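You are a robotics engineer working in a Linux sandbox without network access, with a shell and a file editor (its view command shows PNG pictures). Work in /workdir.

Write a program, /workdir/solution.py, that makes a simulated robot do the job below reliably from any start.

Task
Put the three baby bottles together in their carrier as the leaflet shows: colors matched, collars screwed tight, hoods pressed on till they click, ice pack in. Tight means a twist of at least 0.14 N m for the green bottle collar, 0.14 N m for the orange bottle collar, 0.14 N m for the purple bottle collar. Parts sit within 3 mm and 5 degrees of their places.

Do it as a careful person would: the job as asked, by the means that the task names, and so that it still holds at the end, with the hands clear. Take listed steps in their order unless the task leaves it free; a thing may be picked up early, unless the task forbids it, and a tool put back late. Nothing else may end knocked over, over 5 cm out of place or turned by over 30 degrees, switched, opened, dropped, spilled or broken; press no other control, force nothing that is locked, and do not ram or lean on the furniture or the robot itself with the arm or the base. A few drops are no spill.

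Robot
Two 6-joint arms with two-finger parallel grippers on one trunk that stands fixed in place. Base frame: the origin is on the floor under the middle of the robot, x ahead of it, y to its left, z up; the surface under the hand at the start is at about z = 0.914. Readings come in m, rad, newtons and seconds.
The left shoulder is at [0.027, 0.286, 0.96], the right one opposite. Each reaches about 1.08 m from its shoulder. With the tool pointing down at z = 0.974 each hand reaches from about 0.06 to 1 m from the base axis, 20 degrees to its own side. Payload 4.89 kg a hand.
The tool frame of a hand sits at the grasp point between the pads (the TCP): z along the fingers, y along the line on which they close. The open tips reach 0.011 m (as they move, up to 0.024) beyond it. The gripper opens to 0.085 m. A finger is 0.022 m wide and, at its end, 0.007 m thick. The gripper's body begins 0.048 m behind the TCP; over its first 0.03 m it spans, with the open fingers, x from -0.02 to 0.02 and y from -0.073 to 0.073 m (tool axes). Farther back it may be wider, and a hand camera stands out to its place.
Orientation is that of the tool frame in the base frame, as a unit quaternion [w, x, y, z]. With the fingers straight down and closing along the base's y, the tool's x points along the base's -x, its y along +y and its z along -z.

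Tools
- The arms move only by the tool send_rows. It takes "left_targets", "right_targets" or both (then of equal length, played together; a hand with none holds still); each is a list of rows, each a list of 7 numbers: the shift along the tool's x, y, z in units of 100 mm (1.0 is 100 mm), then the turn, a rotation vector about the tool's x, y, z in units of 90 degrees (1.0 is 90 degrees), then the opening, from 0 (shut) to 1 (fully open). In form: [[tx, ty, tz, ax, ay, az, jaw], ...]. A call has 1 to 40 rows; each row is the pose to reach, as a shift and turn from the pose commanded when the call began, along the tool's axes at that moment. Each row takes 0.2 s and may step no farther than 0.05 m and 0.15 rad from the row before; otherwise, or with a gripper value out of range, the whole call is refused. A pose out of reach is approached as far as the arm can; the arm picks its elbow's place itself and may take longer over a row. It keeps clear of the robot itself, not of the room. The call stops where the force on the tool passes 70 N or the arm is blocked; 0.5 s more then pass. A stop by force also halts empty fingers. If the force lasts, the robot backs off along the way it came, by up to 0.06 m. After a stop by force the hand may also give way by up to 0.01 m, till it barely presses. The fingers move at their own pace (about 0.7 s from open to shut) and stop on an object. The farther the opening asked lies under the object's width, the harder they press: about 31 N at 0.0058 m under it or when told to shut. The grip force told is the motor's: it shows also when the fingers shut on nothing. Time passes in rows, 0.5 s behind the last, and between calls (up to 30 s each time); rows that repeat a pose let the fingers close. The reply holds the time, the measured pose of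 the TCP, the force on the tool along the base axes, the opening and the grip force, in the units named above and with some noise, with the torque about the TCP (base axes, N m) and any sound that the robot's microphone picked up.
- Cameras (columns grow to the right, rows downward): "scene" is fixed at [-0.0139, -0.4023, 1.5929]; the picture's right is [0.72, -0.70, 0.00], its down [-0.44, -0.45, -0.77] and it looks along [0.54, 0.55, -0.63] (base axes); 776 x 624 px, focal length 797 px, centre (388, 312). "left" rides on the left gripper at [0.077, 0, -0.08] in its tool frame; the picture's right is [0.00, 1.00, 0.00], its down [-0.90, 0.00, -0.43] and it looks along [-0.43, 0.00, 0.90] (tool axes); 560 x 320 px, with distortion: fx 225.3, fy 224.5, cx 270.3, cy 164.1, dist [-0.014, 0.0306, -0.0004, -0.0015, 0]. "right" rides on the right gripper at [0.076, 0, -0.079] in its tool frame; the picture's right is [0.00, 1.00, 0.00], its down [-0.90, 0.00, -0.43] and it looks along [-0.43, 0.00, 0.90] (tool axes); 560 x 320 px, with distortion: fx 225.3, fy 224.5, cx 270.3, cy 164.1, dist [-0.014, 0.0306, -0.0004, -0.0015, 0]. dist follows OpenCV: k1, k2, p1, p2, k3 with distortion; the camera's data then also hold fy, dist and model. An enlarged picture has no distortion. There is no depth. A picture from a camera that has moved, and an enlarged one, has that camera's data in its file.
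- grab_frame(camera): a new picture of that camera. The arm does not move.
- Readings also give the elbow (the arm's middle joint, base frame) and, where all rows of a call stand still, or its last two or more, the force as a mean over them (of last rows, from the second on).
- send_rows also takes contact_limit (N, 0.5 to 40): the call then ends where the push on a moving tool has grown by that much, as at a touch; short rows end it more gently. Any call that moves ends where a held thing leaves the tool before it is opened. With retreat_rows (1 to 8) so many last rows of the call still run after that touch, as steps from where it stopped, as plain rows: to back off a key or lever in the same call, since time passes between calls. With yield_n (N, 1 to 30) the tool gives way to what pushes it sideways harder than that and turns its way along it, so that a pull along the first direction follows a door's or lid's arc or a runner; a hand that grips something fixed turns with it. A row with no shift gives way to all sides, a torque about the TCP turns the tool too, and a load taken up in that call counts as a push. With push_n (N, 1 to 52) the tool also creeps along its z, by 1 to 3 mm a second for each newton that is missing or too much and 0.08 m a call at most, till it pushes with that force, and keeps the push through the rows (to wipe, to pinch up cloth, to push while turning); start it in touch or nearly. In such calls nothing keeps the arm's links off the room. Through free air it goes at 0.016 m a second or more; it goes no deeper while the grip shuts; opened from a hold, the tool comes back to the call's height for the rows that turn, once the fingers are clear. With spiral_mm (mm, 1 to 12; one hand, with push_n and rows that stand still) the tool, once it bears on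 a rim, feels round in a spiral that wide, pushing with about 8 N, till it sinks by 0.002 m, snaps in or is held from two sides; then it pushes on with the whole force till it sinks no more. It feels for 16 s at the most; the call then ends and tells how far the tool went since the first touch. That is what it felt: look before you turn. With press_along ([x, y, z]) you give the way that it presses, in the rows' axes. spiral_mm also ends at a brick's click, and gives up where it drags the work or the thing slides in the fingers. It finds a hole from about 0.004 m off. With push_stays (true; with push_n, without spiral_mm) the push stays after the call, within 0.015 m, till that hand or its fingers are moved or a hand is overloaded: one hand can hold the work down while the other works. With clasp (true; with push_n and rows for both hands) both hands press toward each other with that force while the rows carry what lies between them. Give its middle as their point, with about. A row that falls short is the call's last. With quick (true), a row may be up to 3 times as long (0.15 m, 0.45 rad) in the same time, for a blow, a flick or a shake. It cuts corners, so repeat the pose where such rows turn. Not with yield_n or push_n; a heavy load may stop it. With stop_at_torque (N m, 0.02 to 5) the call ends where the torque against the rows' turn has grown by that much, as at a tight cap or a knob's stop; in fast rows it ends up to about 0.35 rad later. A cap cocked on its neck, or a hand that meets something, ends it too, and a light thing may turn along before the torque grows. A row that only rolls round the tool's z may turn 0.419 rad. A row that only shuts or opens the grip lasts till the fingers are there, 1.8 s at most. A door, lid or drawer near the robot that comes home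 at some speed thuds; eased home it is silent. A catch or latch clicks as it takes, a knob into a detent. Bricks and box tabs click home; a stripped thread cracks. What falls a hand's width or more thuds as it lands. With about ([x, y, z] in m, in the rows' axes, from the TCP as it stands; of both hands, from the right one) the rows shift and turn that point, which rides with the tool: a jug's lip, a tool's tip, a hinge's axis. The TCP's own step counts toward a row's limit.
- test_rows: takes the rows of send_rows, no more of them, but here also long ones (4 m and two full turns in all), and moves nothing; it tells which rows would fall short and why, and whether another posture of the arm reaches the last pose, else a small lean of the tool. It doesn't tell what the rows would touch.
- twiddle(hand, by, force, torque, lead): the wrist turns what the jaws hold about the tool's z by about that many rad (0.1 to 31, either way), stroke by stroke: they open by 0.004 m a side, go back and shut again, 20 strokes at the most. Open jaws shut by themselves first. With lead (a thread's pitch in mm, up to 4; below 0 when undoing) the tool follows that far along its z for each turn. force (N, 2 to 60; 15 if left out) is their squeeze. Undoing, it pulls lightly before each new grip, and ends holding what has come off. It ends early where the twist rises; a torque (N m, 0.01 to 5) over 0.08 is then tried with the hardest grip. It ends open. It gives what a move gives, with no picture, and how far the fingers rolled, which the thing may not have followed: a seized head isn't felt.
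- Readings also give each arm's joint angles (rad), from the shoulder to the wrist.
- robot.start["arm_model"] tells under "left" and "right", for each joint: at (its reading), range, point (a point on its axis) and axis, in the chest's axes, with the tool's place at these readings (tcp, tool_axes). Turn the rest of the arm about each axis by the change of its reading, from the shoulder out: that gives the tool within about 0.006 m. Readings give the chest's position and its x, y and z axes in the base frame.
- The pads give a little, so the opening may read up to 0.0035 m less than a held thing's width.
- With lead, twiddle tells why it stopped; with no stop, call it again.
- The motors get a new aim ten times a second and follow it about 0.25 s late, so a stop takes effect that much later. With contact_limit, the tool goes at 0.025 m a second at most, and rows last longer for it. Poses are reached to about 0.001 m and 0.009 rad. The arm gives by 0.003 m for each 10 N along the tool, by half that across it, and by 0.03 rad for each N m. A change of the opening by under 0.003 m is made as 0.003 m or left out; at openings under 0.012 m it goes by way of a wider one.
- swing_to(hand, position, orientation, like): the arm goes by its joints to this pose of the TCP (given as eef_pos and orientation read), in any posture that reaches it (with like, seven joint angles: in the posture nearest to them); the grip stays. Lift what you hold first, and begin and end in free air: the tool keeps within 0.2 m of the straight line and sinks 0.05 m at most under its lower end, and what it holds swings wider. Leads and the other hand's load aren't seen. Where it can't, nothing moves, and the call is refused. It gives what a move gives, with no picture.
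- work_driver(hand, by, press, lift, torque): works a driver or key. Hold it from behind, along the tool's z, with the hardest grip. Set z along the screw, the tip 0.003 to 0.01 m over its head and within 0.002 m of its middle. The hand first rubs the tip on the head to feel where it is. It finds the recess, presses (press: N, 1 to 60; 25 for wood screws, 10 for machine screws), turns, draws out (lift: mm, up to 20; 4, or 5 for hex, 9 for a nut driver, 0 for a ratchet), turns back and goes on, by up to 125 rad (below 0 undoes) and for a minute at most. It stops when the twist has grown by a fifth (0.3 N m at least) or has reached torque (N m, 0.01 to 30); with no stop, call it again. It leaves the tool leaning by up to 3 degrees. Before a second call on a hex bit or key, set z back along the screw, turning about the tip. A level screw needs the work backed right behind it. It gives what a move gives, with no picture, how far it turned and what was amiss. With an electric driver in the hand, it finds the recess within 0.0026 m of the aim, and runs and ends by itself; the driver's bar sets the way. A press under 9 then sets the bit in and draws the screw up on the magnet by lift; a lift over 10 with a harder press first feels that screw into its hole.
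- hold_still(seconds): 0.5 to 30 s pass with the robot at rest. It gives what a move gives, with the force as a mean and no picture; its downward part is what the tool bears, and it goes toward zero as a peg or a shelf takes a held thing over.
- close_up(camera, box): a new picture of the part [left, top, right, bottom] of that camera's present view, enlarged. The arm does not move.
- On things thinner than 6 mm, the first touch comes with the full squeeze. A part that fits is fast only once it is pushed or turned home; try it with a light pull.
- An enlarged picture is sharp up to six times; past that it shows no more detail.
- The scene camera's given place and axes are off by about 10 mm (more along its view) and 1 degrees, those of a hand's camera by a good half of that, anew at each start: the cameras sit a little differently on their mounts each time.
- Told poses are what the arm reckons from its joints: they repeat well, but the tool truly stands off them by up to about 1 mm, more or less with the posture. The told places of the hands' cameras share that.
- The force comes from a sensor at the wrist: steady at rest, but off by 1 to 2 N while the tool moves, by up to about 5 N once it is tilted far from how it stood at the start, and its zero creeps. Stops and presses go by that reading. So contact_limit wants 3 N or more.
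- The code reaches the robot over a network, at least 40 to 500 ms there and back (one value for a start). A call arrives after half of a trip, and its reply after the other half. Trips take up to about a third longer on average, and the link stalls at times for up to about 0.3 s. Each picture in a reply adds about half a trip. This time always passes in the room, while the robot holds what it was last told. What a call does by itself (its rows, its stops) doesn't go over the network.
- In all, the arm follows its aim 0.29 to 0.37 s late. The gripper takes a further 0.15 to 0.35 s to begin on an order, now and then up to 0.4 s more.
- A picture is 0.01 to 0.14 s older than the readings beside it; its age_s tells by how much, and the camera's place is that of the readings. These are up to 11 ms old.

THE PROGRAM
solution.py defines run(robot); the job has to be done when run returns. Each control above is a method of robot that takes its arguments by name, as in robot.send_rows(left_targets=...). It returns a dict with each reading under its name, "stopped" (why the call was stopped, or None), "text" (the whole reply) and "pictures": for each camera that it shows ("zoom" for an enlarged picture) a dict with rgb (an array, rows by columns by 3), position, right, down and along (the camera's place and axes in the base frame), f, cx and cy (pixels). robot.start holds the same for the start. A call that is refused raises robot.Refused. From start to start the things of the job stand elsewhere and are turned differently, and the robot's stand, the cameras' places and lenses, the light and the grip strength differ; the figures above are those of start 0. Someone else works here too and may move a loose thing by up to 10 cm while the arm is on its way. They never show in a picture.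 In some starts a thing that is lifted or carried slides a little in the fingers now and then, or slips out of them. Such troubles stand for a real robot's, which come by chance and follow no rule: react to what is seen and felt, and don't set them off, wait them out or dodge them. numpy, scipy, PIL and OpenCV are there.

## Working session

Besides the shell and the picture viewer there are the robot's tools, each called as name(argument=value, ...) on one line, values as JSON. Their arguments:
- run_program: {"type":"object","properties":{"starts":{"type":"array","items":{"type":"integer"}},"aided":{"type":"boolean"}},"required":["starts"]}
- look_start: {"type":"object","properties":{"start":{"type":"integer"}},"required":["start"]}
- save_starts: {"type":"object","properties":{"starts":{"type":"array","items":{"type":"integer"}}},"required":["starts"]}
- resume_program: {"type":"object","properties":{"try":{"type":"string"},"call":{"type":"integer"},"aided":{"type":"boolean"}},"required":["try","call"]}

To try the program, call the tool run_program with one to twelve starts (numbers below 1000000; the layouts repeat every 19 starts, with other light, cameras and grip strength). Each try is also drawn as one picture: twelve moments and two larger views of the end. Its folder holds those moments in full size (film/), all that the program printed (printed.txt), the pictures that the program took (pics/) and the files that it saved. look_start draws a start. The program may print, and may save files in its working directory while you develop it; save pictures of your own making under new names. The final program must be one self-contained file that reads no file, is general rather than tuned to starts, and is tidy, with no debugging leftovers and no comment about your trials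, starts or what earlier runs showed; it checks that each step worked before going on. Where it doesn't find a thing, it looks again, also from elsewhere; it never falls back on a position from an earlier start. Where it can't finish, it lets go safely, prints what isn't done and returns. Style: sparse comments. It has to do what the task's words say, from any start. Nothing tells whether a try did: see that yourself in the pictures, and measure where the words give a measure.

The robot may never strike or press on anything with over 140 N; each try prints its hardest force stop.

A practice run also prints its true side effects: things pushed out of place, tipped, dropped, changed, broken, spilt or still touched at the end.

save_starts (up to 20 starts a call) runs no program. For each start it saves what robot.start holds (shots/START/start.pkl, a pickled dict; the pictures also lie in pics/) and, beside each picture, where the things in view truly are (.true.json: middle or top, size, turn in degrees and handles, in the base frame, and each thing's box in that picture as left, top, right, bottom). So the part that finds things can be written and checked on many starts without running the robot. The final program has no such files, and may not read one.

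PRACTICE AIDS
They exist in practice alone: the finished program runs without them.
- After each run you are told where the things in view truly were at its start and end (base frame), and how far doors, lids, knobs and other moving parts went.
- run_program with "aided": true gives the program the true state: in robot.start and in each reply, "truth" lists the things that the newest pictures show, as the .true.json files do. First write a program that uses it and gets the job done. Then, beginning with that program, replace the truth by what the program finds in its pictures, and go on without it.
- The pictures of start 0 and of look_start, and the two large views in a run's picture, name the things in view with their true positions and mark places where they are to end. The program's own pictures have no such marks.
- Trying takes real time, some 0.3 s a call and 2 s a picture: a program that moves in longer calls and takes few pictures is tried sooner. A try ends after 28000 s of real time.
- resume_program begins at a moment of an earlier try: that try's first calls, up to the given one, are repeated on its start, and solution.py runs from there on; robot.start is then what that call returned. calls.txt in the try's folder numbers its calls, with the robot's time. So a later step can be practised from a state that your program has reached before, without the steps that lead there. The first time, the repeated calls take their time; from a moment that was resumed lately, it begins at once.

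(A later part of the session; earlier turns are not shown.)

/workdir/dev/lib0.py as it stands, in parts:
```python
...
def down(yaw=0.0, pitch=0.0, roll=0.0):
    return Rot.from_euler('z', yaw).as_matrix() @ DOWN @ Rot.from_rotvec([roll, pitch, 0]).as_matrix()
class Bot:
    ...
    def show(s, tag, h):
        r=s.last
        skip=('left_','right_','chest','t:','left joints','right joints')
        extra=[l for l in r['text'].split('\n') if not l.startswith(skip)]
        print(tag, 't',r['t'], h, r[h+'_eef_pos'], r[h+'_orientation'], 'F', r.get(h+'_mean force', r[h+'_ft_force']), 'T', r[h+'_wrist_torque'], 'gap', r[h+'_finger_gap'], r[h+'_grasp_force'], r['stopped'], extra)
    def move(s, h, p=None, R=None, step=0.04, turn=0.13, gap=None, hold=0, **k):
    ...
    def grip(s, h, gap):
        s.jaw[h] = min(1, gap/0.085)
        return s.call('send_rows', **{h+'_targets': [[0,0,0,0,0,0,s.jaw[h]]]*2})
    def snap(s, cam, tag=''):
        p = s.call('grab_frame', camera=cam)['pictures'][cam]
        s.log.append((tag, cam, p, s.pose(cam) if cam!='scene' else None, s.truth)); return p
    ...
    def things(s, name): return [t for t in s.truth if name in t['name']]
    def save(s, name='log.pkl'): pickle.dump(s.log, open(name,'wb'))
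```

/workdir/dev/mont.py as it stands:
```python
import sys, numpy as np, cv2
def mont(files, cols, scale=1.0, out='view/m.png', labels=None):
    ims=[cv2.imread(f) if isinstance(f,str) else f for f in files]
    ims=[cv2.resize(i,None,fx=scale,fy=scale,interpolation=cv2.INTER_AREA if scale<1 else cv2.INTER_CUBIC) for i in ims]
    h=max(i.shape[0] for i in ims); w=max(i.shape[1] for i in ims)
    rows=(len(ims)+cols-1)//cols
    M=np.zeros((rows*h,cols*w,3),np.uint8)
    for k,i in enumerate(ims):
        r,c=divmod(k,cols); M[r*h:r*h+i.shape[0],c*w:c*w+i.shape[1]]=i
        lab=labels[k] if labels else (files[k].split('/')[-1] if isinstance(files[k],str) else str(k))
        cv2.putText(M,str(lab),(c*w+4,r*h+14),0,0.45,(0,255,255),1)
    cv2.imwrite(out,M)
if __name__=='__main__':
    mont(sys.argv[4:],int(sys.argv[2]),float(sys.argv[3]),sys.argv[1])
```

View /workdir/view/a.png

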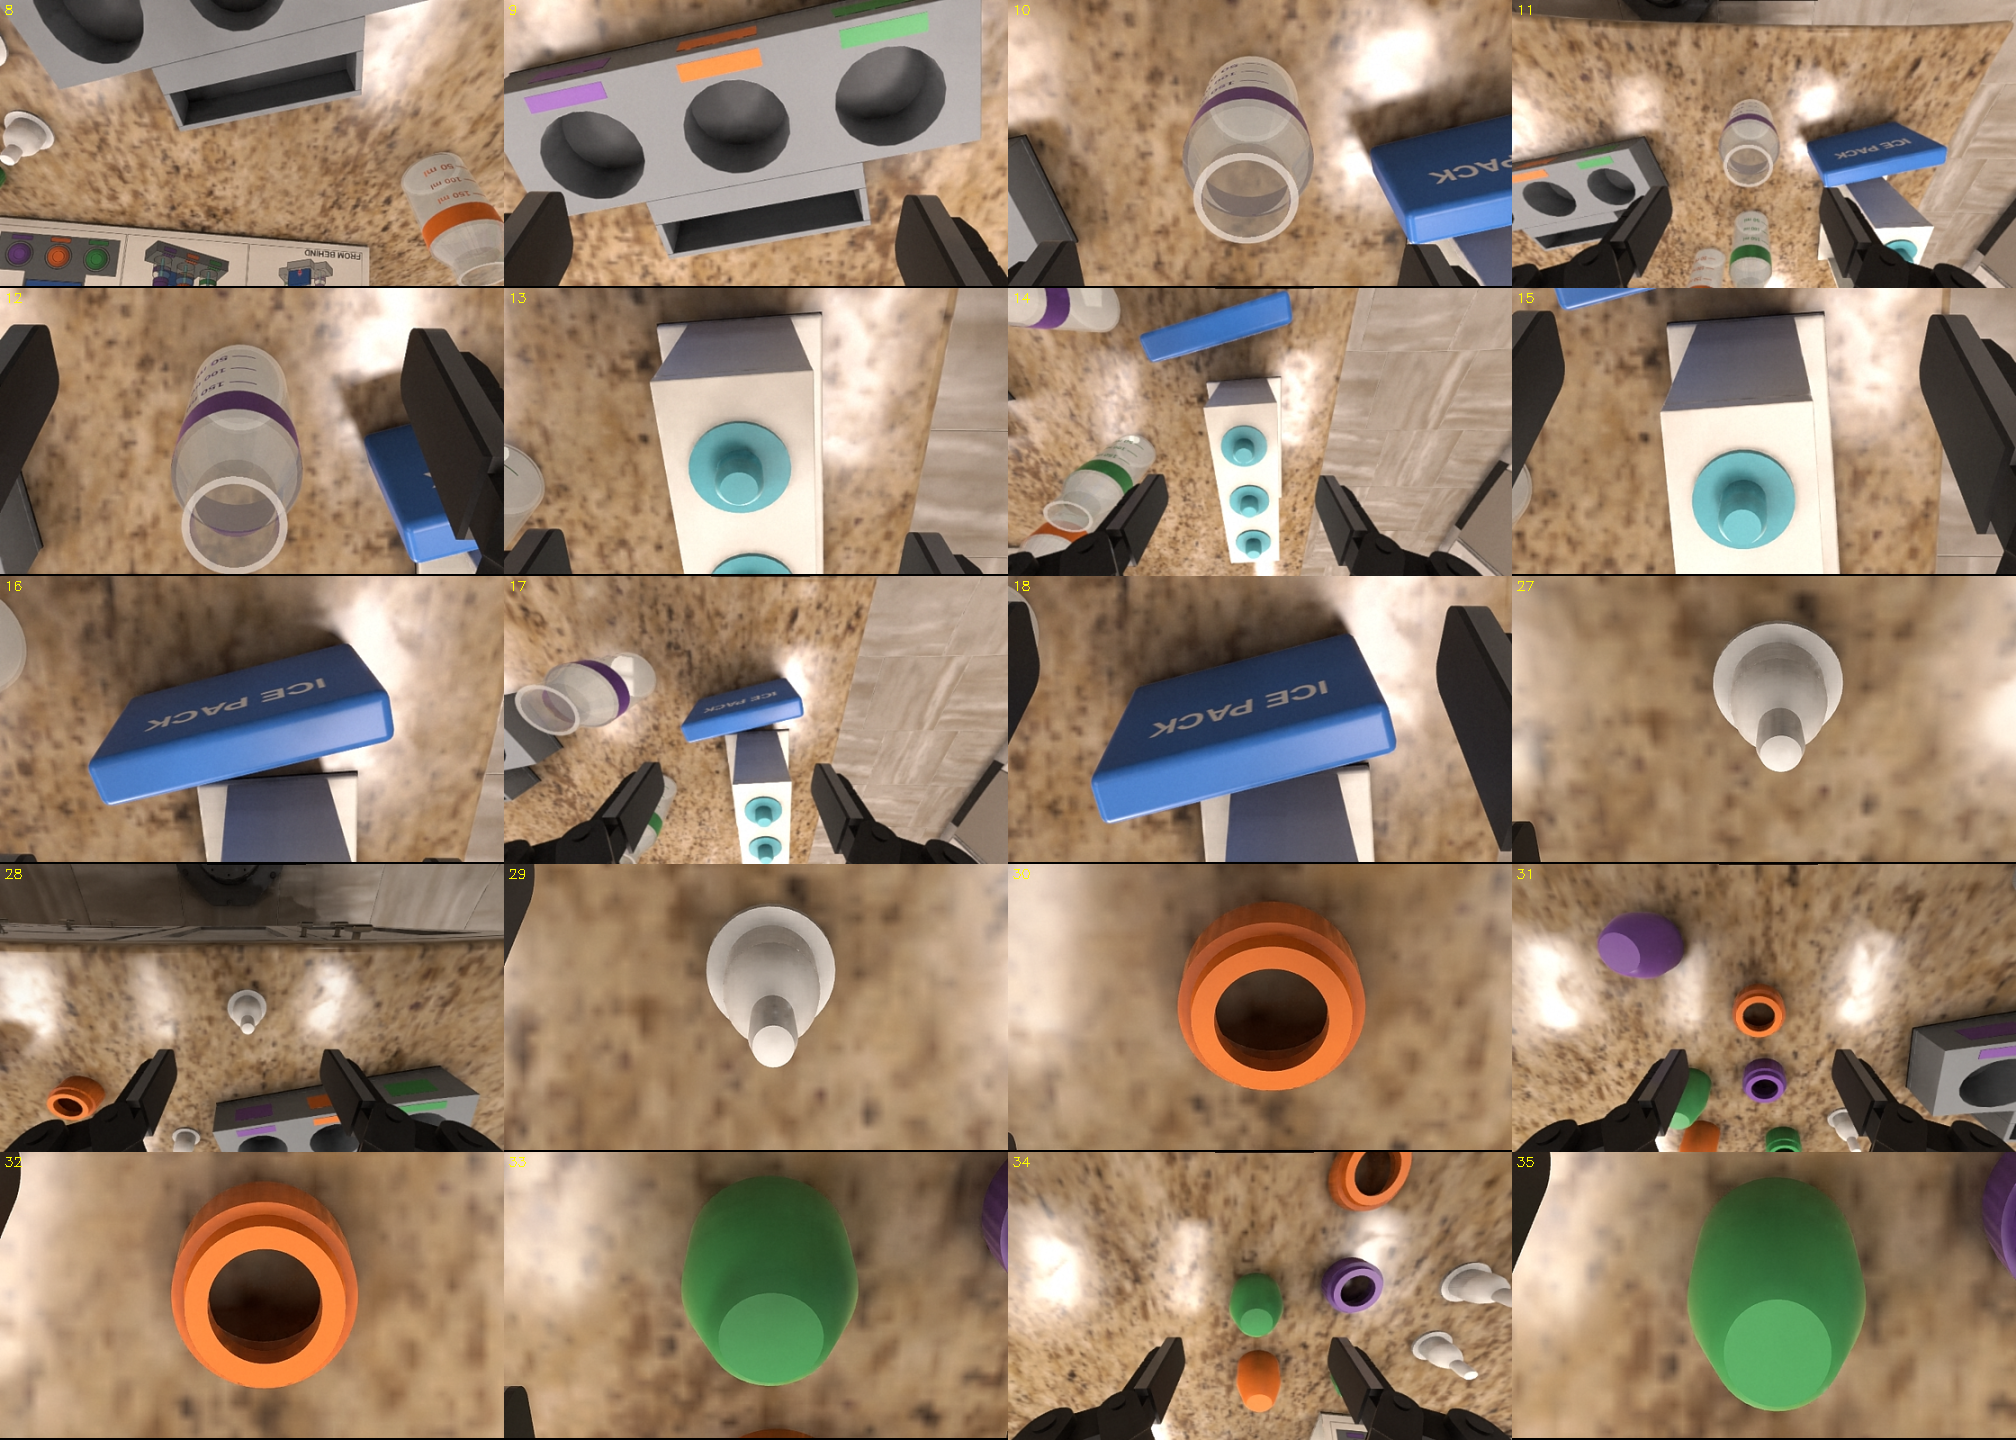

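View /workdir/view/b.png

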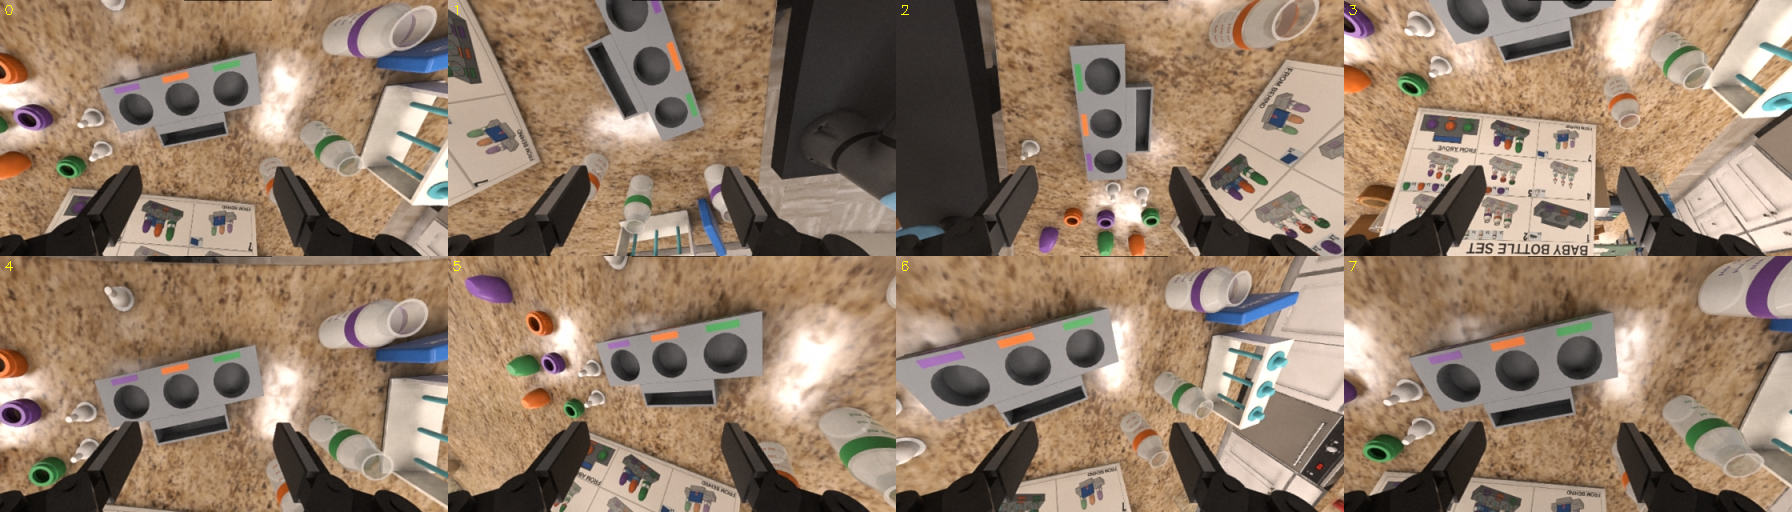

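```bash
cd /workdir; cat > dev/cam.py <<'E'
import numpy as np, cv2
from scipy.spatial.transform import Rotation as Rot
from scipy.optimize import least_squares
class View:
    def __init__(s, pic, mount=None, off=0.5):
        s.rgb=pic['rgb']; s.h,s.w=s.rgb.shape[:2]
        u,_,vt=np.linalg.svd(np.array([pic['right'],pic['down'],pic['along']],float))
        s.A0=u@vt; s.o0=np.array(pic['position'],float)
        s.f=np.array([pic['f'],pic.get('fy',pic['f'])]); s.c=np.array([pic['cx'],pic['cy']])-off
        s.dist=np.array(pic.get('dist',np.zeros(5)),float)
        s.mount(np.zeros(6) if mount is None else mount)
    def mount(s,m):
        s.o=s.o0+m[:3]@s.A0; s.A=Rot.from_rotvec(m[3:6]).as_matrix()@s.A0; s.k=1+(m[6] if len(m)>6 else 0)
    def bend(s,n):
        k1,k2,p1,p2,k3=s.dist; x,y=n[...,0],n[...,1]; r=x*x+y*y; g=1+r*(k1+r*(k2+r*k3))
        return np.stack([x*g+2*p1*x*y+p2*(r+2*x*x), y*g+p1*(r+2*y*y)+2*p2*x*y],-1)
    def px(s,P):
        q=(np.asarray(P)-s.o)@s.A.T
        n=q[...,:2]/np.maximum(q[...,2:],1e-3)
        return s.bend(n)*s.f*s.k+s.c
    def ray(s,uv):
        d=(np.asarray(uv,float)-s.c)/s.f/s.k; n=d.copy()
        for _ in range(8): n=n-0.8*(s.bend(n)-d)
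        return np.concatenate([n,np.ones_like(n[...,:1])],-1)@s.A
    def at(s,uv,z):
        r=s.ray(uv); return s.o+r*((z-s.o[2])/r[...,2:])
    def ortho(s,x0,y0,nx,ny,res,z,img=None):
        X,Y=np.meshgrid(x0+res*np.arange(nx),y0+res*np.arange(ny))
        uv=s.px(np.stack([X,Y,np.full_like(X,z)],-1)).astype(np.float32)
        ok=(uv[...,0]>1)&(uv[...,0]<s.w-2)&(uv[...,1]>1)&(uv[...,1]<s.h-2)
        return cv2.remap(s.rgb if img is None else img,uv[...,0],uv[...,1],cv2.INTER_LINEAR),ok
E
cat > dev/t_cal.py <<'E'
import sys,pickle,time; sys.path.insert(0,'dev')
from cam import *
L=pickle.load(open('runs/004_start8/log.pkl','rb'))
def matches(V,z,reach,centre):
    res=0.001; n=500; x0,y0=centre[0]-0.25,centre[1]-0.25
    M=[]
    for v in V:
        g=cv2.cvtColor(v.rgb,cv2.COLOR_RGB2GRAY).astype(np.float32)
        o,ok=v.ortho(x0,y0,n,n,res,z,g)
        o=cv2.GaussianBlur(o,(0,0),1.0)-cv2.GaussianBlur(o,(0,0),5)
        M.append((o,cv2.erode(ok.astype(np.uint8),np.ones((41,41)))>0))
    out=[];h=16
    for i in range(len(V)):
        for j in range(i+1,len(V)):
            for r in range(h+reach,n-h-reach,28):
                for c in range(h+reach,n-h-reach,28):
                    if not(M[i][1][r,c] and M[j][1][r,c]): continue
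                    s=cv2.matchTemplate(M[j][0][r-h-reach:r+h+reach+1,c-h-reach:c+h+reach+1],M[i][0][r-h:r+h+1,c-h:c+h+1],cv2.TM_CCOEFF_NORMED)
                    _,m,_,(a,b)=cv2.minMaxLoc(s)
                    if m<0.7 or min(a,b)==0 or max(a,b)==2*reach: continue
                    da=(s[b,a+1]-s[b,a-1])/(2*(2*m-s[b,a+1]-s[b,a-1])); db=(s[b+1,a]-s[b-1,a])/(2*(2*m-s[b+1,a]-s[b-1,a]))
                    P=np.array([x0+c*res,y0+r*res,z]); Q=P+res*np.array([a+da-reach,b+db-reach,0])
                    out.append((i,j,*V[i].px(P),*V[j].px(Q)))
    return np.array(out)
def calibrate(V,centre,nf=6):
    x=np.zeros(nf+1); x[-1]=0.914
    for reach,sc in ((20,0.001),(5,0.0004)):
        m=matches(V,x[-1],reach,centre)
        def f(x):
            P=np.zeros((len(m),3));Q=P.copy()
            for k,v in enumerate(V):
                v.mount(x[:-1]); a=m[:,0]==k; b=m[:,1]==k
                P[a]=v.at(m[a,2:4],x[-1]); Q[b]=v.at(m[b,4:6],x[-1])
            return (P-Q)[:,:2].ravel()
        r=least_squares(f,x,loss='cauchy',f_scale=sc,x_scale=0.01); x=r.x; e=np.linalg.norm(f(x).reshape(-1,2),axis=1)
    print(len(m),np.round(x[:3]*1e3,2),np.round(np.degrees(x[3:6]),3),np.round(x[6:],4),'med',np.median(e)*1e3,(e<0.001).mean())
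    return x
if __name__=='__main__':
  for h,c in (('left',(0.48,0.2)),('right',(0.48,-0.1))):
    for idx in (range(8),[0,1,2],[0,1,2,4],[1,2,5,6],[0,1,2,3,7]):
      for nf in (6,7):
        V=[View(l[2]) for l in L if l[0]=='cal' and l[1]==h]; V=[V[i] for i in idx]
        t=time.time(); print(h,list(idx),nf,end=' '); calibrate(V,c,nf)
  # zoom against raw
  for a,b in ((10,11),(27,28),(30,31),(16,17)):
    z,r=View(L[a][2]),View(L[b][2])
    U,Vv=np.meshgrid(np.arange(z.w),np.arange(z.h)); uv=r.px(z.o+z.ray(np.stack([U,Vv],-1))).astype(np.float32)
    w=cv2.remap(r.rgb,uv[...,0],uv[...,1],cv2.INTER_CUBIC)
    g=lambda i:cv2.GaussianBlur(cv2.cvtColor(i,cv2.COLOR_RGB2GRAY).astype(np.float32),(0,0),2)
    W=np.eye(2,3,dtype=np.float32); _,W=cv2.findTransformECC(g(z.rgb),g(w),W,cv2.MOTION_AFFINE)
    print(z.f/r.f,W[:,:2].ravel(),(W@[280,160,1]-[280,160])/(z.f/r.f), z.o-r.o)
E
time python3 dev/t_cal.py
```

```text
left [0, 1, 2, 3, 4, 5, 6, 7] 6 2314 [3.69 0.14 0.53] [ 0.396 -0.605  0.706] [0.9157] med 0.35571617058369565 0.806828003457217
left [0, 1, 2, 3, 4, 5, 6, 7] 7 2317 [3.69 0.1  0.11] [ 0.403 -0.605  0.706] [0.0013 0.9157] med 0.35667174126045365 0.8053517479499352
left [0, 1, 2] 6 Traceback (most recent call last):
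  File "/workdir/dev/t_cal.py", line 43, in <module>
    t=time.time(); print(h,list(idx),nf,end=' '); calibrate(V,c,nf)
                                                  ~~~~~~~~~^^^^^^^^
  File "/workdir/dev/t_cal.py", line 35, in calibrate
    r=least_squares(f,x,loss='cauchy',f_scale=sc,x_scale=0.01); x=r.x; e=np.linalg.norm(f(x).reshape(-1,2),axis=1)
    return func(*args, **kwargs)
    vector_fun = VectorFunction(
        fun_wrapped,
    ...<6 lines>...
        workers=workers
    )
    self._update_fun()
    ~~~~~~~~~~~~~~~~^^
    self.f = self.fun_wrapped(xp_copy(self.x))
             ~~~~~~~~~~~~~~~~^^^^^^^^^^^^^^^^^
    return np.atleast_1d(self.fun(x))
                         ~~~~~~~~^^^
    return self.f(x, *self.args, **self.kwargs)
           ~~~~~~^^^^^^^^^^^^^^^^^^^^^^^^^^^^^^
  File "/workdir/dev/t_cal.py", line 32, in f
    v.mount(x[:-1]); a=m[:,0]==k; b=m[:,1]==k
                       ~^^^^^
IndexError: too many indices for array: array is 1-dimensional, but 2 were indexed

real	0m6.345s
user	0m7.267s
sys	0m0.360s
```

```bash
cd /workdir; python3 - <<'E'
s=open('dev/t_cal.py').read()
s=s.replace("return (P-Q)[:,:2].ravel()","return np.r_[(P-Q)[:,:2].ravel(),(x[-1]-0.914)*0.2]")
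s=s.replace("f(x).reshape","f(x)[:-1].reshape")
s=s.replace("r=least_squares(f,x,loss='cauchy',f_scale=sc,x_scale=0.01)","r=least_squares(f,x,loss='cauchy',f_scale=sc,x_scale=0.01,bounds=(np.r_[-0.04*np.ones(nf),0.908],np.r_[0.04*np.ones(nf),0.92]))")
s=s.replace("for nf in (6,7)","for nf in (6,)")
open('dev/t_cal.py','w').write(s)
E
time python3 dev/t_cal.py
```

```text
left [0, 1, 2, 3, 4, 5, 6, 7] 6 2313 [3.69 0.14 0.53] [ 0.396 -0.605  0.706] [0.9157] med 0.35501550994732567 0.8071768266320796
left [0, 1, 2] 6 198 [ 1.2  -8.59 40.  ] [ 0.379 -1.367  2.292] [0.9144] med 0.2842910809015651 0.9141414141414141
left [0, 1, 2, 4] 6 554 [3.77 0.25 0.18] [ 0.401 -0.619  0.789] [0.9161] med 0.23093319057661899 0.8465703971119134
left [1, 2, 5, 6] 6 370 [ 3.93  0.06 -0.31] [ 0.369 -0.544  0.585] [0.9141] med 0.2351857091076767 0.9081081081081082
left [0, 1, 2, 3, 7] 6 717 [ 3.67 -0.3   1.03] [ 0.398 -0.638  0.792] [0.9145] med 0.2166826756874008 0.8786610878661087
right [0, 1, 2, 3, 4, 5, 6, 7] 6 2625 [-2.47  1.42 -2.96] [-0.113  0.214  0.028] [0.9144] med 0.349739430439308 0.8228571428571428
right [0, 1, 2] 6 236 [ 0.52 -6.24 40.  ] [-0.143  1.279 -2.292] [0.92] med 0.22501393349911428 0.8516949152542372
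right [0, 1, 2, 4] 6 642 [-3.01  1.54 -2.62] [-0.146  0.084  0.239] [0.9142] med 0.2024337183645443 0.867601246105919
right [1, 2, 5, 6] 6 465 [-2.63  1.51 -2.88] [-0.127  0.208 -0.054] [0.9142] med 0.23449525217281042 0.8924731182795699
right [0, 1, 2, 3, 7] 6 816 [-2.32  2.23 -3.75] [-0.123  0.238  0.033] [0.9168] med 0.3212048555463984 0.8517156862745098
[2.12427874 2.13184855] [ 1.0009904e+00 -1.0602843e-03 -8.2841783e-05  1.0000221e+00] [0.15751165 0.19200249] [ 0.e+00  1.e-04 -1.e-04]
[3.33067022 3.34253898] [ 9.9997735e-01 -8.6360076e-04 -4.9291871e-04  9.9934602e-01] [0.06376545 0.16765087] [0. 0. 0.]
[3.51531292 3.52783964] [ 1.0005395e+00 -3.3556594e-04 -2.6871052e-04  9.9880069e-01] [0.02152445 0.08861439] [-1.e-04  0.e+00 -1.e-04]
[2.49178873 2.50066815] [ 1.0006360e+00 -1.1857634e-04  1.1198401e-03  1.0005894e+00] [0.02116809 0.28661193] [0. 0. 0.]
real	0m11.521s
user	0m13.396s
sys	0m0.667s
```

```bash
cd /workdir; cat > dev/t_geo.py <<'E'
import sys,pickle,time; sys.path.insert(0,'dev')
from cam import *
from mont import mont
L=pickle.load(open('runs/004_start8/log.pkl','rb'))
M={'left':np.r_[np.array([3.69,0.14,0.3])*1e-3,np.radians([0.396,-0.605,0.706])],'right':np.r_[np.array([-2.47,1.42,-2.96])*1e-3,np.radians([-0.113,0.214,0.028])]}
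V=lambda i:View(L[i][2],M[L[i][1]])
def local(v,c,yaw,z,hx,hy,res):
    X,Y=np.meshgrid(np.arange(-hx,hx,res),np.arange(hy,-hy,-res)); cs,sn=np.cos(yaw),np.sin(yaw)
    uv=v.px(np.stack([c[0]+cs*X-sn*Y,c[1]+sn*X+cs*Y,np.full_like(X,z)],-1)).astype(np.float32)
    return cv2.remap(v.rgb,uv[...,0],uv[...,1],cv2.INTER_CUBIC)
if __name__=='__main__':
    ims=[]
    for i in (9,2):
        im=local(V(i),(0.501,0.156),np.radians(-77),0.950,0.14,0.07,0.0002)[:,:,::-1].copy()
        for x in range(0,1400,50): cv2.line(im,(x,0),(x,700),(255,0,0) if x!=700 else (0,0,255),1)
        for y in range(0,700,50): cv2.line(im,(0,y),(1400,y),(255,0,0) if y!=350 else (0,0,255),1)
        ims.append(im)
    mont(ims,1,1,'view/a.png')
E
python3 dev/t_geo.py
```

```text
(no output)
```

View /workdir/view/a.png

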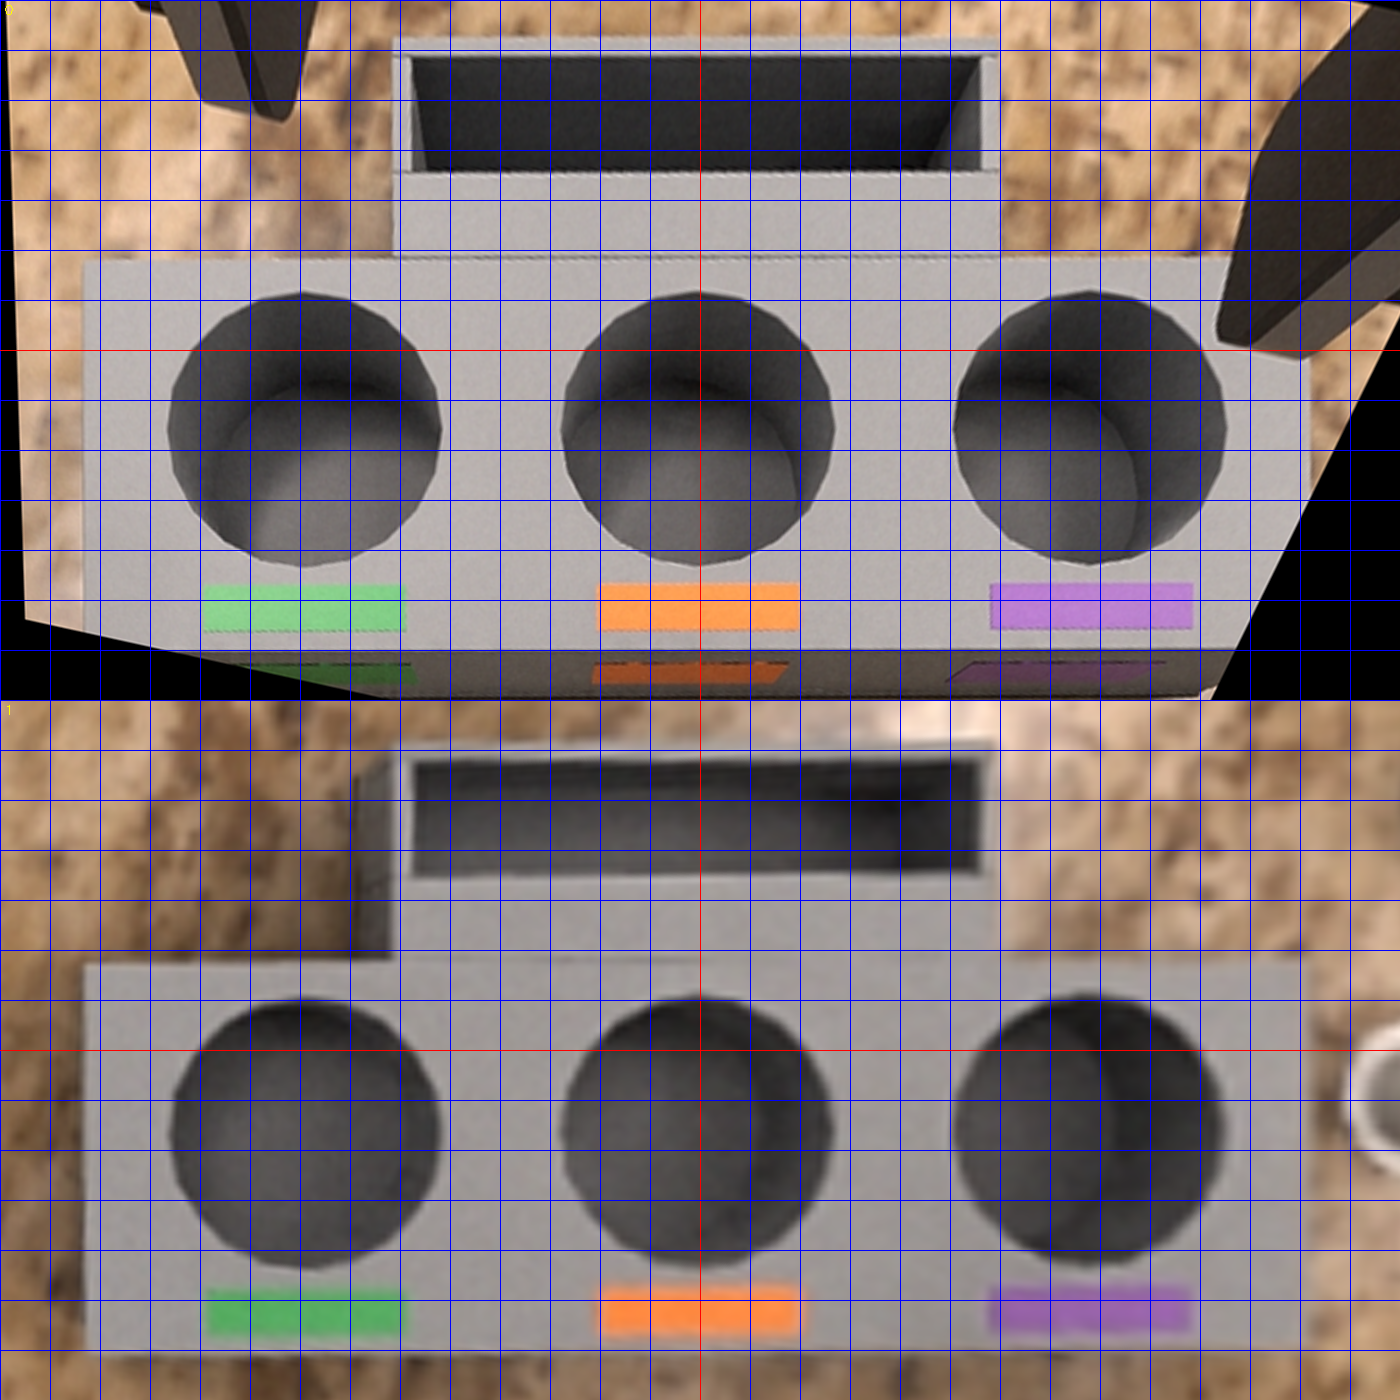

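```bash
cd /workdir; cat > dev/t_geo2.py <<'E'
import sys; sys.path.insert(0,'dev')
from t_geo import *
S={k:View({**__import__('json').load(open(f'runs/003_start8/pics/{k:03d}_zoom.json')),'rgb':cv2.imread(f'runs/003_start8/pics/{k:03d}_zoom.png')[:,:,::-1].copy()}) for k in (7,8,9)}
def side(v,c,z0,z1,hw,res=0.0001):
    # picture resampled on the vertical plane through the axis, facing the camera
    d=np.array(c[:2])-v.o[:2]; d/=np.linalg.norm(d); n=np.array([d[1],-d[0]])
    X,Z=np.meshgrid(np.arange(-hw,hw,res),np.arange(z1,z0,-res))
    uv=v.px(np.stack([c[0]+n[0]*X,c[1]+n[1]*X,Z],-1)).astype(np.float32)
    return cv2.remap(v.rgb,uv[...,0],uv[...,1],cv2.INTER_CUBIC)
def draw(v,c,z0,circles,sc=2):
    im=cv2.resize(v.rgb[:,:,::-1],None,fx=sc,fy=sc,interpolation=cv2.INTER_CUBIC)
    a=np.linspace(0,2*np.pi,48)
    for r,z in circles:
        uv=(v.px(np.c_[c[0]+r*1e-3*np.cos(a),c[1]+r*1e-3*np.sin(a),np.full(48,z0+z*1e-3)])+0.5)*sc-0.5
        for p in uv: cv2.circle(im,(int(p[0]*16),int(p[1]*16)),16,(255,0,0),-1,cv2.LINE_AA,4)
    return im[:,280:-280]
J=[(10,(0.3912,0.3932),0.914,[(17.25,110),(14,110),(17.25,95),(26,80),(26,70),(26,56),(26,0)]),
   (13,(0.4942,0.5402),0.914,[(17.25,100),(17.25,102),(7.5,102),(7,113)]),
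   (27,(0.346,0.058),0.914,[(17.25,0),(17.25,2),(12.5,2),(12.5,14),(5,28),(5,41)]),
   (30,(0.449,-0.124),0.914,[(22.5,0),(22.5,14),(21,16),(18.5,16),(18.5,21),(13,21)]),
   (33,(0.543,-0.198),0.914,[(22.5,0),(22.5,16),(19,34),(11,46)]),
   (12,(0.3912,0.3932),0.914,[(17.25,110),(14,110),(17.25,95),(26,80),(26,70),(26,56),(26,0)])]
mont([draw(V(i),c,z,cs) for i,c,z,cs in J],3,1,'view/a.png')
E
python3 dev/t_geo2.py
```

```text
(no output)
```

View /workdir/view/a.png

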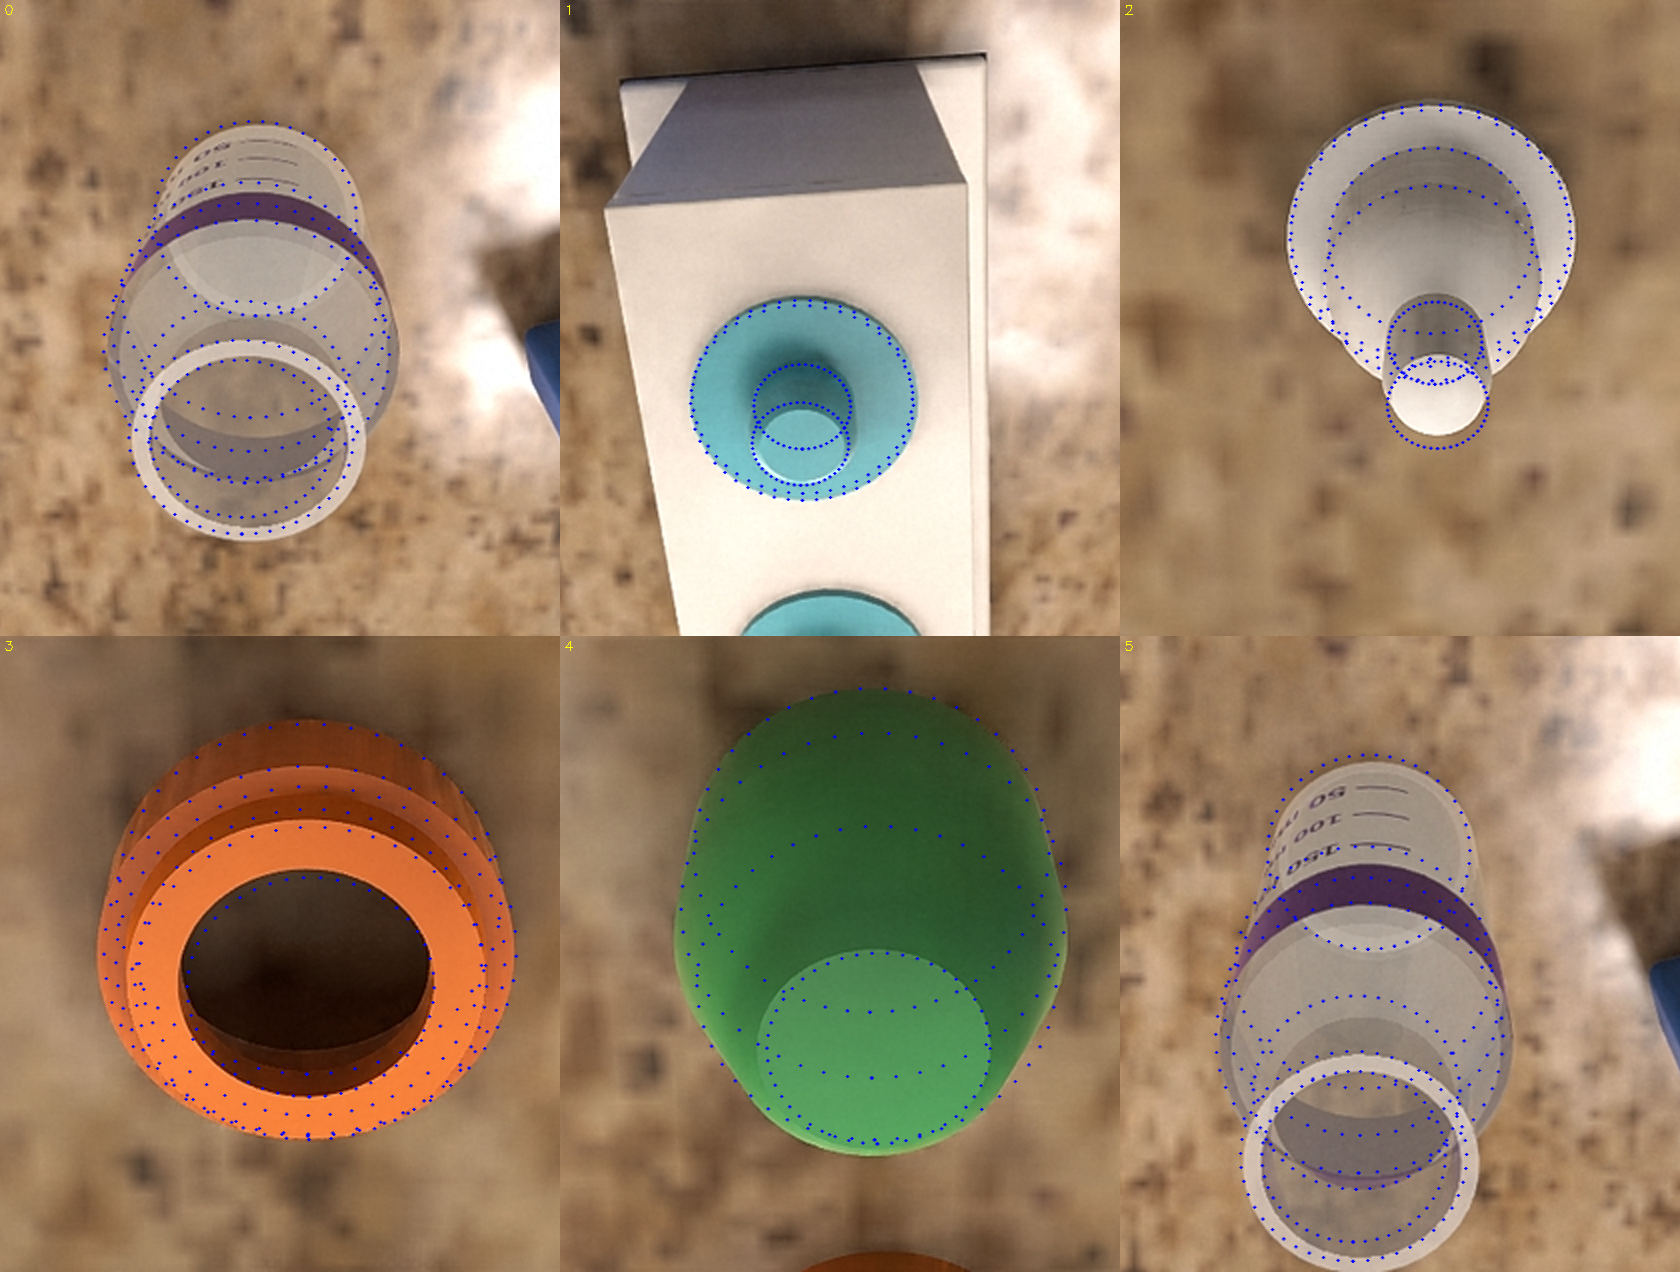

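```bash
cd /workdir; cat > dev/e2.py <<'E'
def run(robot):
    b=Bot(robot); T=list(b.truth); rad=np.radians
    get=lambda n:[np.array(t['centre']) for t in T if n in t['name']]
    car=[t for t in T if 'carrier' in t['name']][0]; cy=rad(car['yaw']); ex=np.array([np.cos(cy),np.sin(cy),0]); ey=np.array([-ex[1],ex[0],0])
    well={c:np.array(car['centre'])+ex*0.078*k-ey*0.016 for c,k in (('green',-1),('orange',0),('purple',1))}
    yaw0=cy+np.pi/2
    at=lambda p,z:np.array([p[0],p[1],z])
    def tr(n): 
        b.snap('scene'); print([(t['name'],t['centre'],t['yaw'],t['tilt'],t['foot_top_z']) for t in b.things(n)])
    def pick(h,p,z,R,opening,up,tag):
        b.move(h,at(p,up),R,gap=opening); b.move(h,at(p,z+0.03),R); b.move(h,at(p,z),R,step=0.02,hold=1); b.show('at',h)
        b.grip(h,0); b.show('grip '+tag,h); b.snap(h,'held '+tag)
        b.move(h,at(p,up),R,step=0.025); b.show('up',h)
    def place(h,p,z0,z1,R,up,tag,opening):
        b.move(h,at(p,up),R); b.move(h,at(p,z0),R,hold=1); b.move(h,at(p,z0),R,hold=1); b.show('over',h); b.snap(h,'over '+tag)
        b.move(h,at(p,z1),R,step=0.004,contact_limit=6); b.show('down '+tag,h)
        if opening:
            b.grip(h,opening); b.show('open',h)
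            b.move(h,at(p,up),R); b.snap(h,'after '+tag)
    b.move('right',[0.40,-0.35,1.25],down())
    for c in ('green','orange','purple'):
        pick('left',get(c+' travel')[0],0.995,down(rad(0)),0.075,1.14,'bottle')
        place('left',well[c],1.04,0.99,down(yaw0),1.14,'bottle',0.064)
    tr('travel')
    for c,v in zip(('green','orange','purple'),get('vent')):
        pick('left',v,1.0165+0.024,down(rad(0)),0.04,1.16,'vent')
        place('left',well[c],1.075,1.045,down(yaw0),1.16,'vent',0.04)
    tr('vent')
    b.move('left',[0.40,0.42,1.25],down())
    for c,v in zip(('green','orange','purple'),get('nipple')):
        pick('right',v,0.918+0.024,down(rad(0)),0.05,1.13,'nipple')
        place('right',well[c],1.075,1.045,down(yaw0),1.13,'nipple',0.05)
    tr('nipple')
    c='purple'
    pick('right',get(c+' bottle collar')[0],0.916+0.021,down(rad(0)),0.06,1.13,'collar')
    place('right',well[c],1.075,1.03,down(yaw0),1.13,'collar',None)
    tr('')
    b.save()
E
cat dev/lib0.py dev/e2.py > solution.py
```

```text
(no output)
```

run_program(starts=[8], aided=true)

```text
start 8: the program ran to its end; ended at 217 s after 143 calls; force stops 0; side effects: tb collar purple is still touched; picture: runs/005_start8/film.png
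truly, at the start (base frame, m): bottle carrier middle [0.501, 0.156, 0.932], turned -77.0 degrees; green travel bottle middle [0.556, 0.395, 0.969], turned -108.0 degrees; vent tube middle [0.494, 0.54, 0.977], turned -85.0 degrees; bottle nipple middle [0.346, 0.058, 0.934], turned -71.0 degrees; orange travel bottle middle [0.639, 0.325, 0.969], turned -80.0 degrees; vent tube middle [0.548, 0.544, 0.977], turned -85.0 degrees; bottle nipple middle [0.529, -0.019, 0.934], turned -104.0 degrees; purple travel bottle middle [0.391, 0.393, 0.969], turned -68.0 degrees; vent tube middle [0.603, 0.549, 0.977], turned -85.0 degrees; bottle nipple middle [0.597, -0.02, 0.934], turned -100.0 degrees; ice pack middle [0.413, 0.518, 0.951], turned -75.0 degrees; green bottle collar middle [0.638, -0.091, 0.924], turned -60.0 degrees; green bottle hood middle [0.543, -0.198, 0.937], turned -110.0 degrees; orange bottle collar middle [0.449, -0.124, 0.924], turned -116.0 degrees; orange bottle hood middle [0.628, -0.195, 0.937], turned -70.0 degrees; purple bottle collar middle [0.529, -0.118, 0.924], turned -76.0 degrees
truly, at the end (base frame, m): bottle carrier middle [0.501, 0.156, 0.932], turned -77.0 degrees; green travel bottle middle [0.468, 0.228, 0.975], turned -94.0 degrees; vent tube middle [0.467, 0.228, 0.994], turned -72.0 degrees; bottle nipple middle [0.468, 0.228, 1.052], turned -58.0 degrees; orange travel bottle middle [0.485, 0.151, 0.975], turned -67.0 degrees; vent tube middle [0.485, 0.152, 0.994], turned -72.0 degrees; bottle nipple middle [0.486, 0.152, 1.052], turned -91.0 degrees; purple travel bottle middle [0.503, 0.076, 0.975], turned -54.0 degrees; vent tube middle [0.503, 0.076, 0.995], turned -71.0 degrees; bottle nipple middle [0.503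, 0.076, 1.053], turned -75.0 degrees; ice pack middle [0.413, 0.518, 0.951], turned -75.0 degrees; green bottle collar middle [0.638, -0.091, 0.924], turned -60.0 degrees; green bottle hood middle [0.543, -0.198, 0.937], turned -110.0 degrees; orange bottle collar middle [0.449, -0.124, 0.924], turned -116.0 degrees; orange bottle hood middle [0.628, -0.195, 0.937], turned -70.0 degrees; purple bottle collar middle [0.503, 0.076, 1.036], turned -63.0 degrees
along as the tool got"]
open t 196.8 right [0.5033, 0.0765, 1.0594] [0.0, -0.116, 0.993, 0.001] F [-0.72, 1.24, 0.33] T [-0.19, -0.11, 0.01] gap 0.0495 0.0 None []
[('bottle nipple', [0.468, 0.228, 1.052], -58.0, 0, [1.032, 1.073]), ('bottle nipple', [0.486, 0.152, 1.052], -91.0, 0, [1.032, 1.073]), ('bottle nipple', [0.504, 0.077, 1.052], -87.0, 0, [1.032, 1.073])]
at t 203.8 right [0.5292, -0.1177, 0.9364] [-0.002, 0.0, 1.0, 0.002] F [0.2, 0.7, 0.8] T [-0.08, 0.04, 0.01] gap 0.0607 0.0 None []
grip collar t 206.4 right [0.5292, -0.1177, 0.9365] [-0.001, 0.0, 1.0, 0.002] F [0.12, 1.0, 0.57] T [-0.15, 0.04, 0.01] gap 0.0435 23.8 None []
up t 209.1 right [0.5285, -0.1178, 1.1304] [-0.002, 0.0, 1.0, 0.002] F [-0.8, 0.6, 0.1] T [-0.12, -0.13, 0.0] gap 0.0435 23.6 None []
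over t 213.8 right [0.5035, 0.0762, 1.075] [0.002, -0.113, 0.994, 0.001] F [-0.3, 0.7, 0.6] T [-0.1, -0.07, 0.0] gap 0.0435 23.8 None []
down collar t 216.8 right [0.5029, 0.0758, 1.048] [-0.003, -0.113, 0.994, 0.0] F [-0.8, 0.2, 1.4] T [-0.01, -0.08, 0.02] gap 0.0435 23.7 stopped in row 9 (right hand): the force on the tool changed by as much as was asked; the commanded pose now lies on the row's line, as far along as the tool got ["stopped in row 9 (right hand): the force on the tool changed by as much as was asked; the commanded pose now lies on the row's line, as far along as the tool got"]
[('bottle carrier', [0.501, 0.156, 0.932], -77.0, 0, [0.914, 0.95]), ('green travel bottle', [0.468, 0.228, 0.975], -94.0, 0, [0.92, 1.03]), ('vent tube', [0.467, 0.228, 0.994], -72.0, 0, [0.945, 1.044]), ('bottle nipple', [0.468, 0.228, 1.052], -58.0, 0, [1.032, 1.073]), ('orange travel bottle', [0.485, 0.151, 0.975], -67.0, 0, [0.92, 1.03]), ('vent tube', [0.485, 0.152, 0.994], -72.0, 0, [0.945, 1.044]), ('bottle nipple', [0.486, 0.152, 1.052], -91.0, 0, [1.032, 1.073]), ('purple travel bottle', [0.503, 0.076, 0.975], -54.0, 0, [0.92, 1.03]), ('vent tube', [0.503, 0.076, 0.995], -71.0, 0, [0.945, 1.044]), ('bottle nipple', [0.503, 0.076, 1.053], -75.0, 0, [1.032, 1.073]), ('ice pack', [0.413, 0.518, 0.951], -75.0, 0, [0.914, 0.989]), ('green bottle collar', [0.638, -0.091, 0.924], -60.0, 0, [0.914, 0.935]), ('green bottle hood', [0.543, -0.198, 0.937], -110.0, 0, [0.914, 0.96]), ('orange bottle collar', [0.449, -0.124, 0.924], -116.0, 0, [0.914, 0.935]), ('orange bottle hood', [0.628, -0.195, 0.937], -70.0, 0, [0.914, 0.96]), ('purple bottle collar', [0.503, 0.076, 1.036], -63.0, 0, [1.025, 1.046])]
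```

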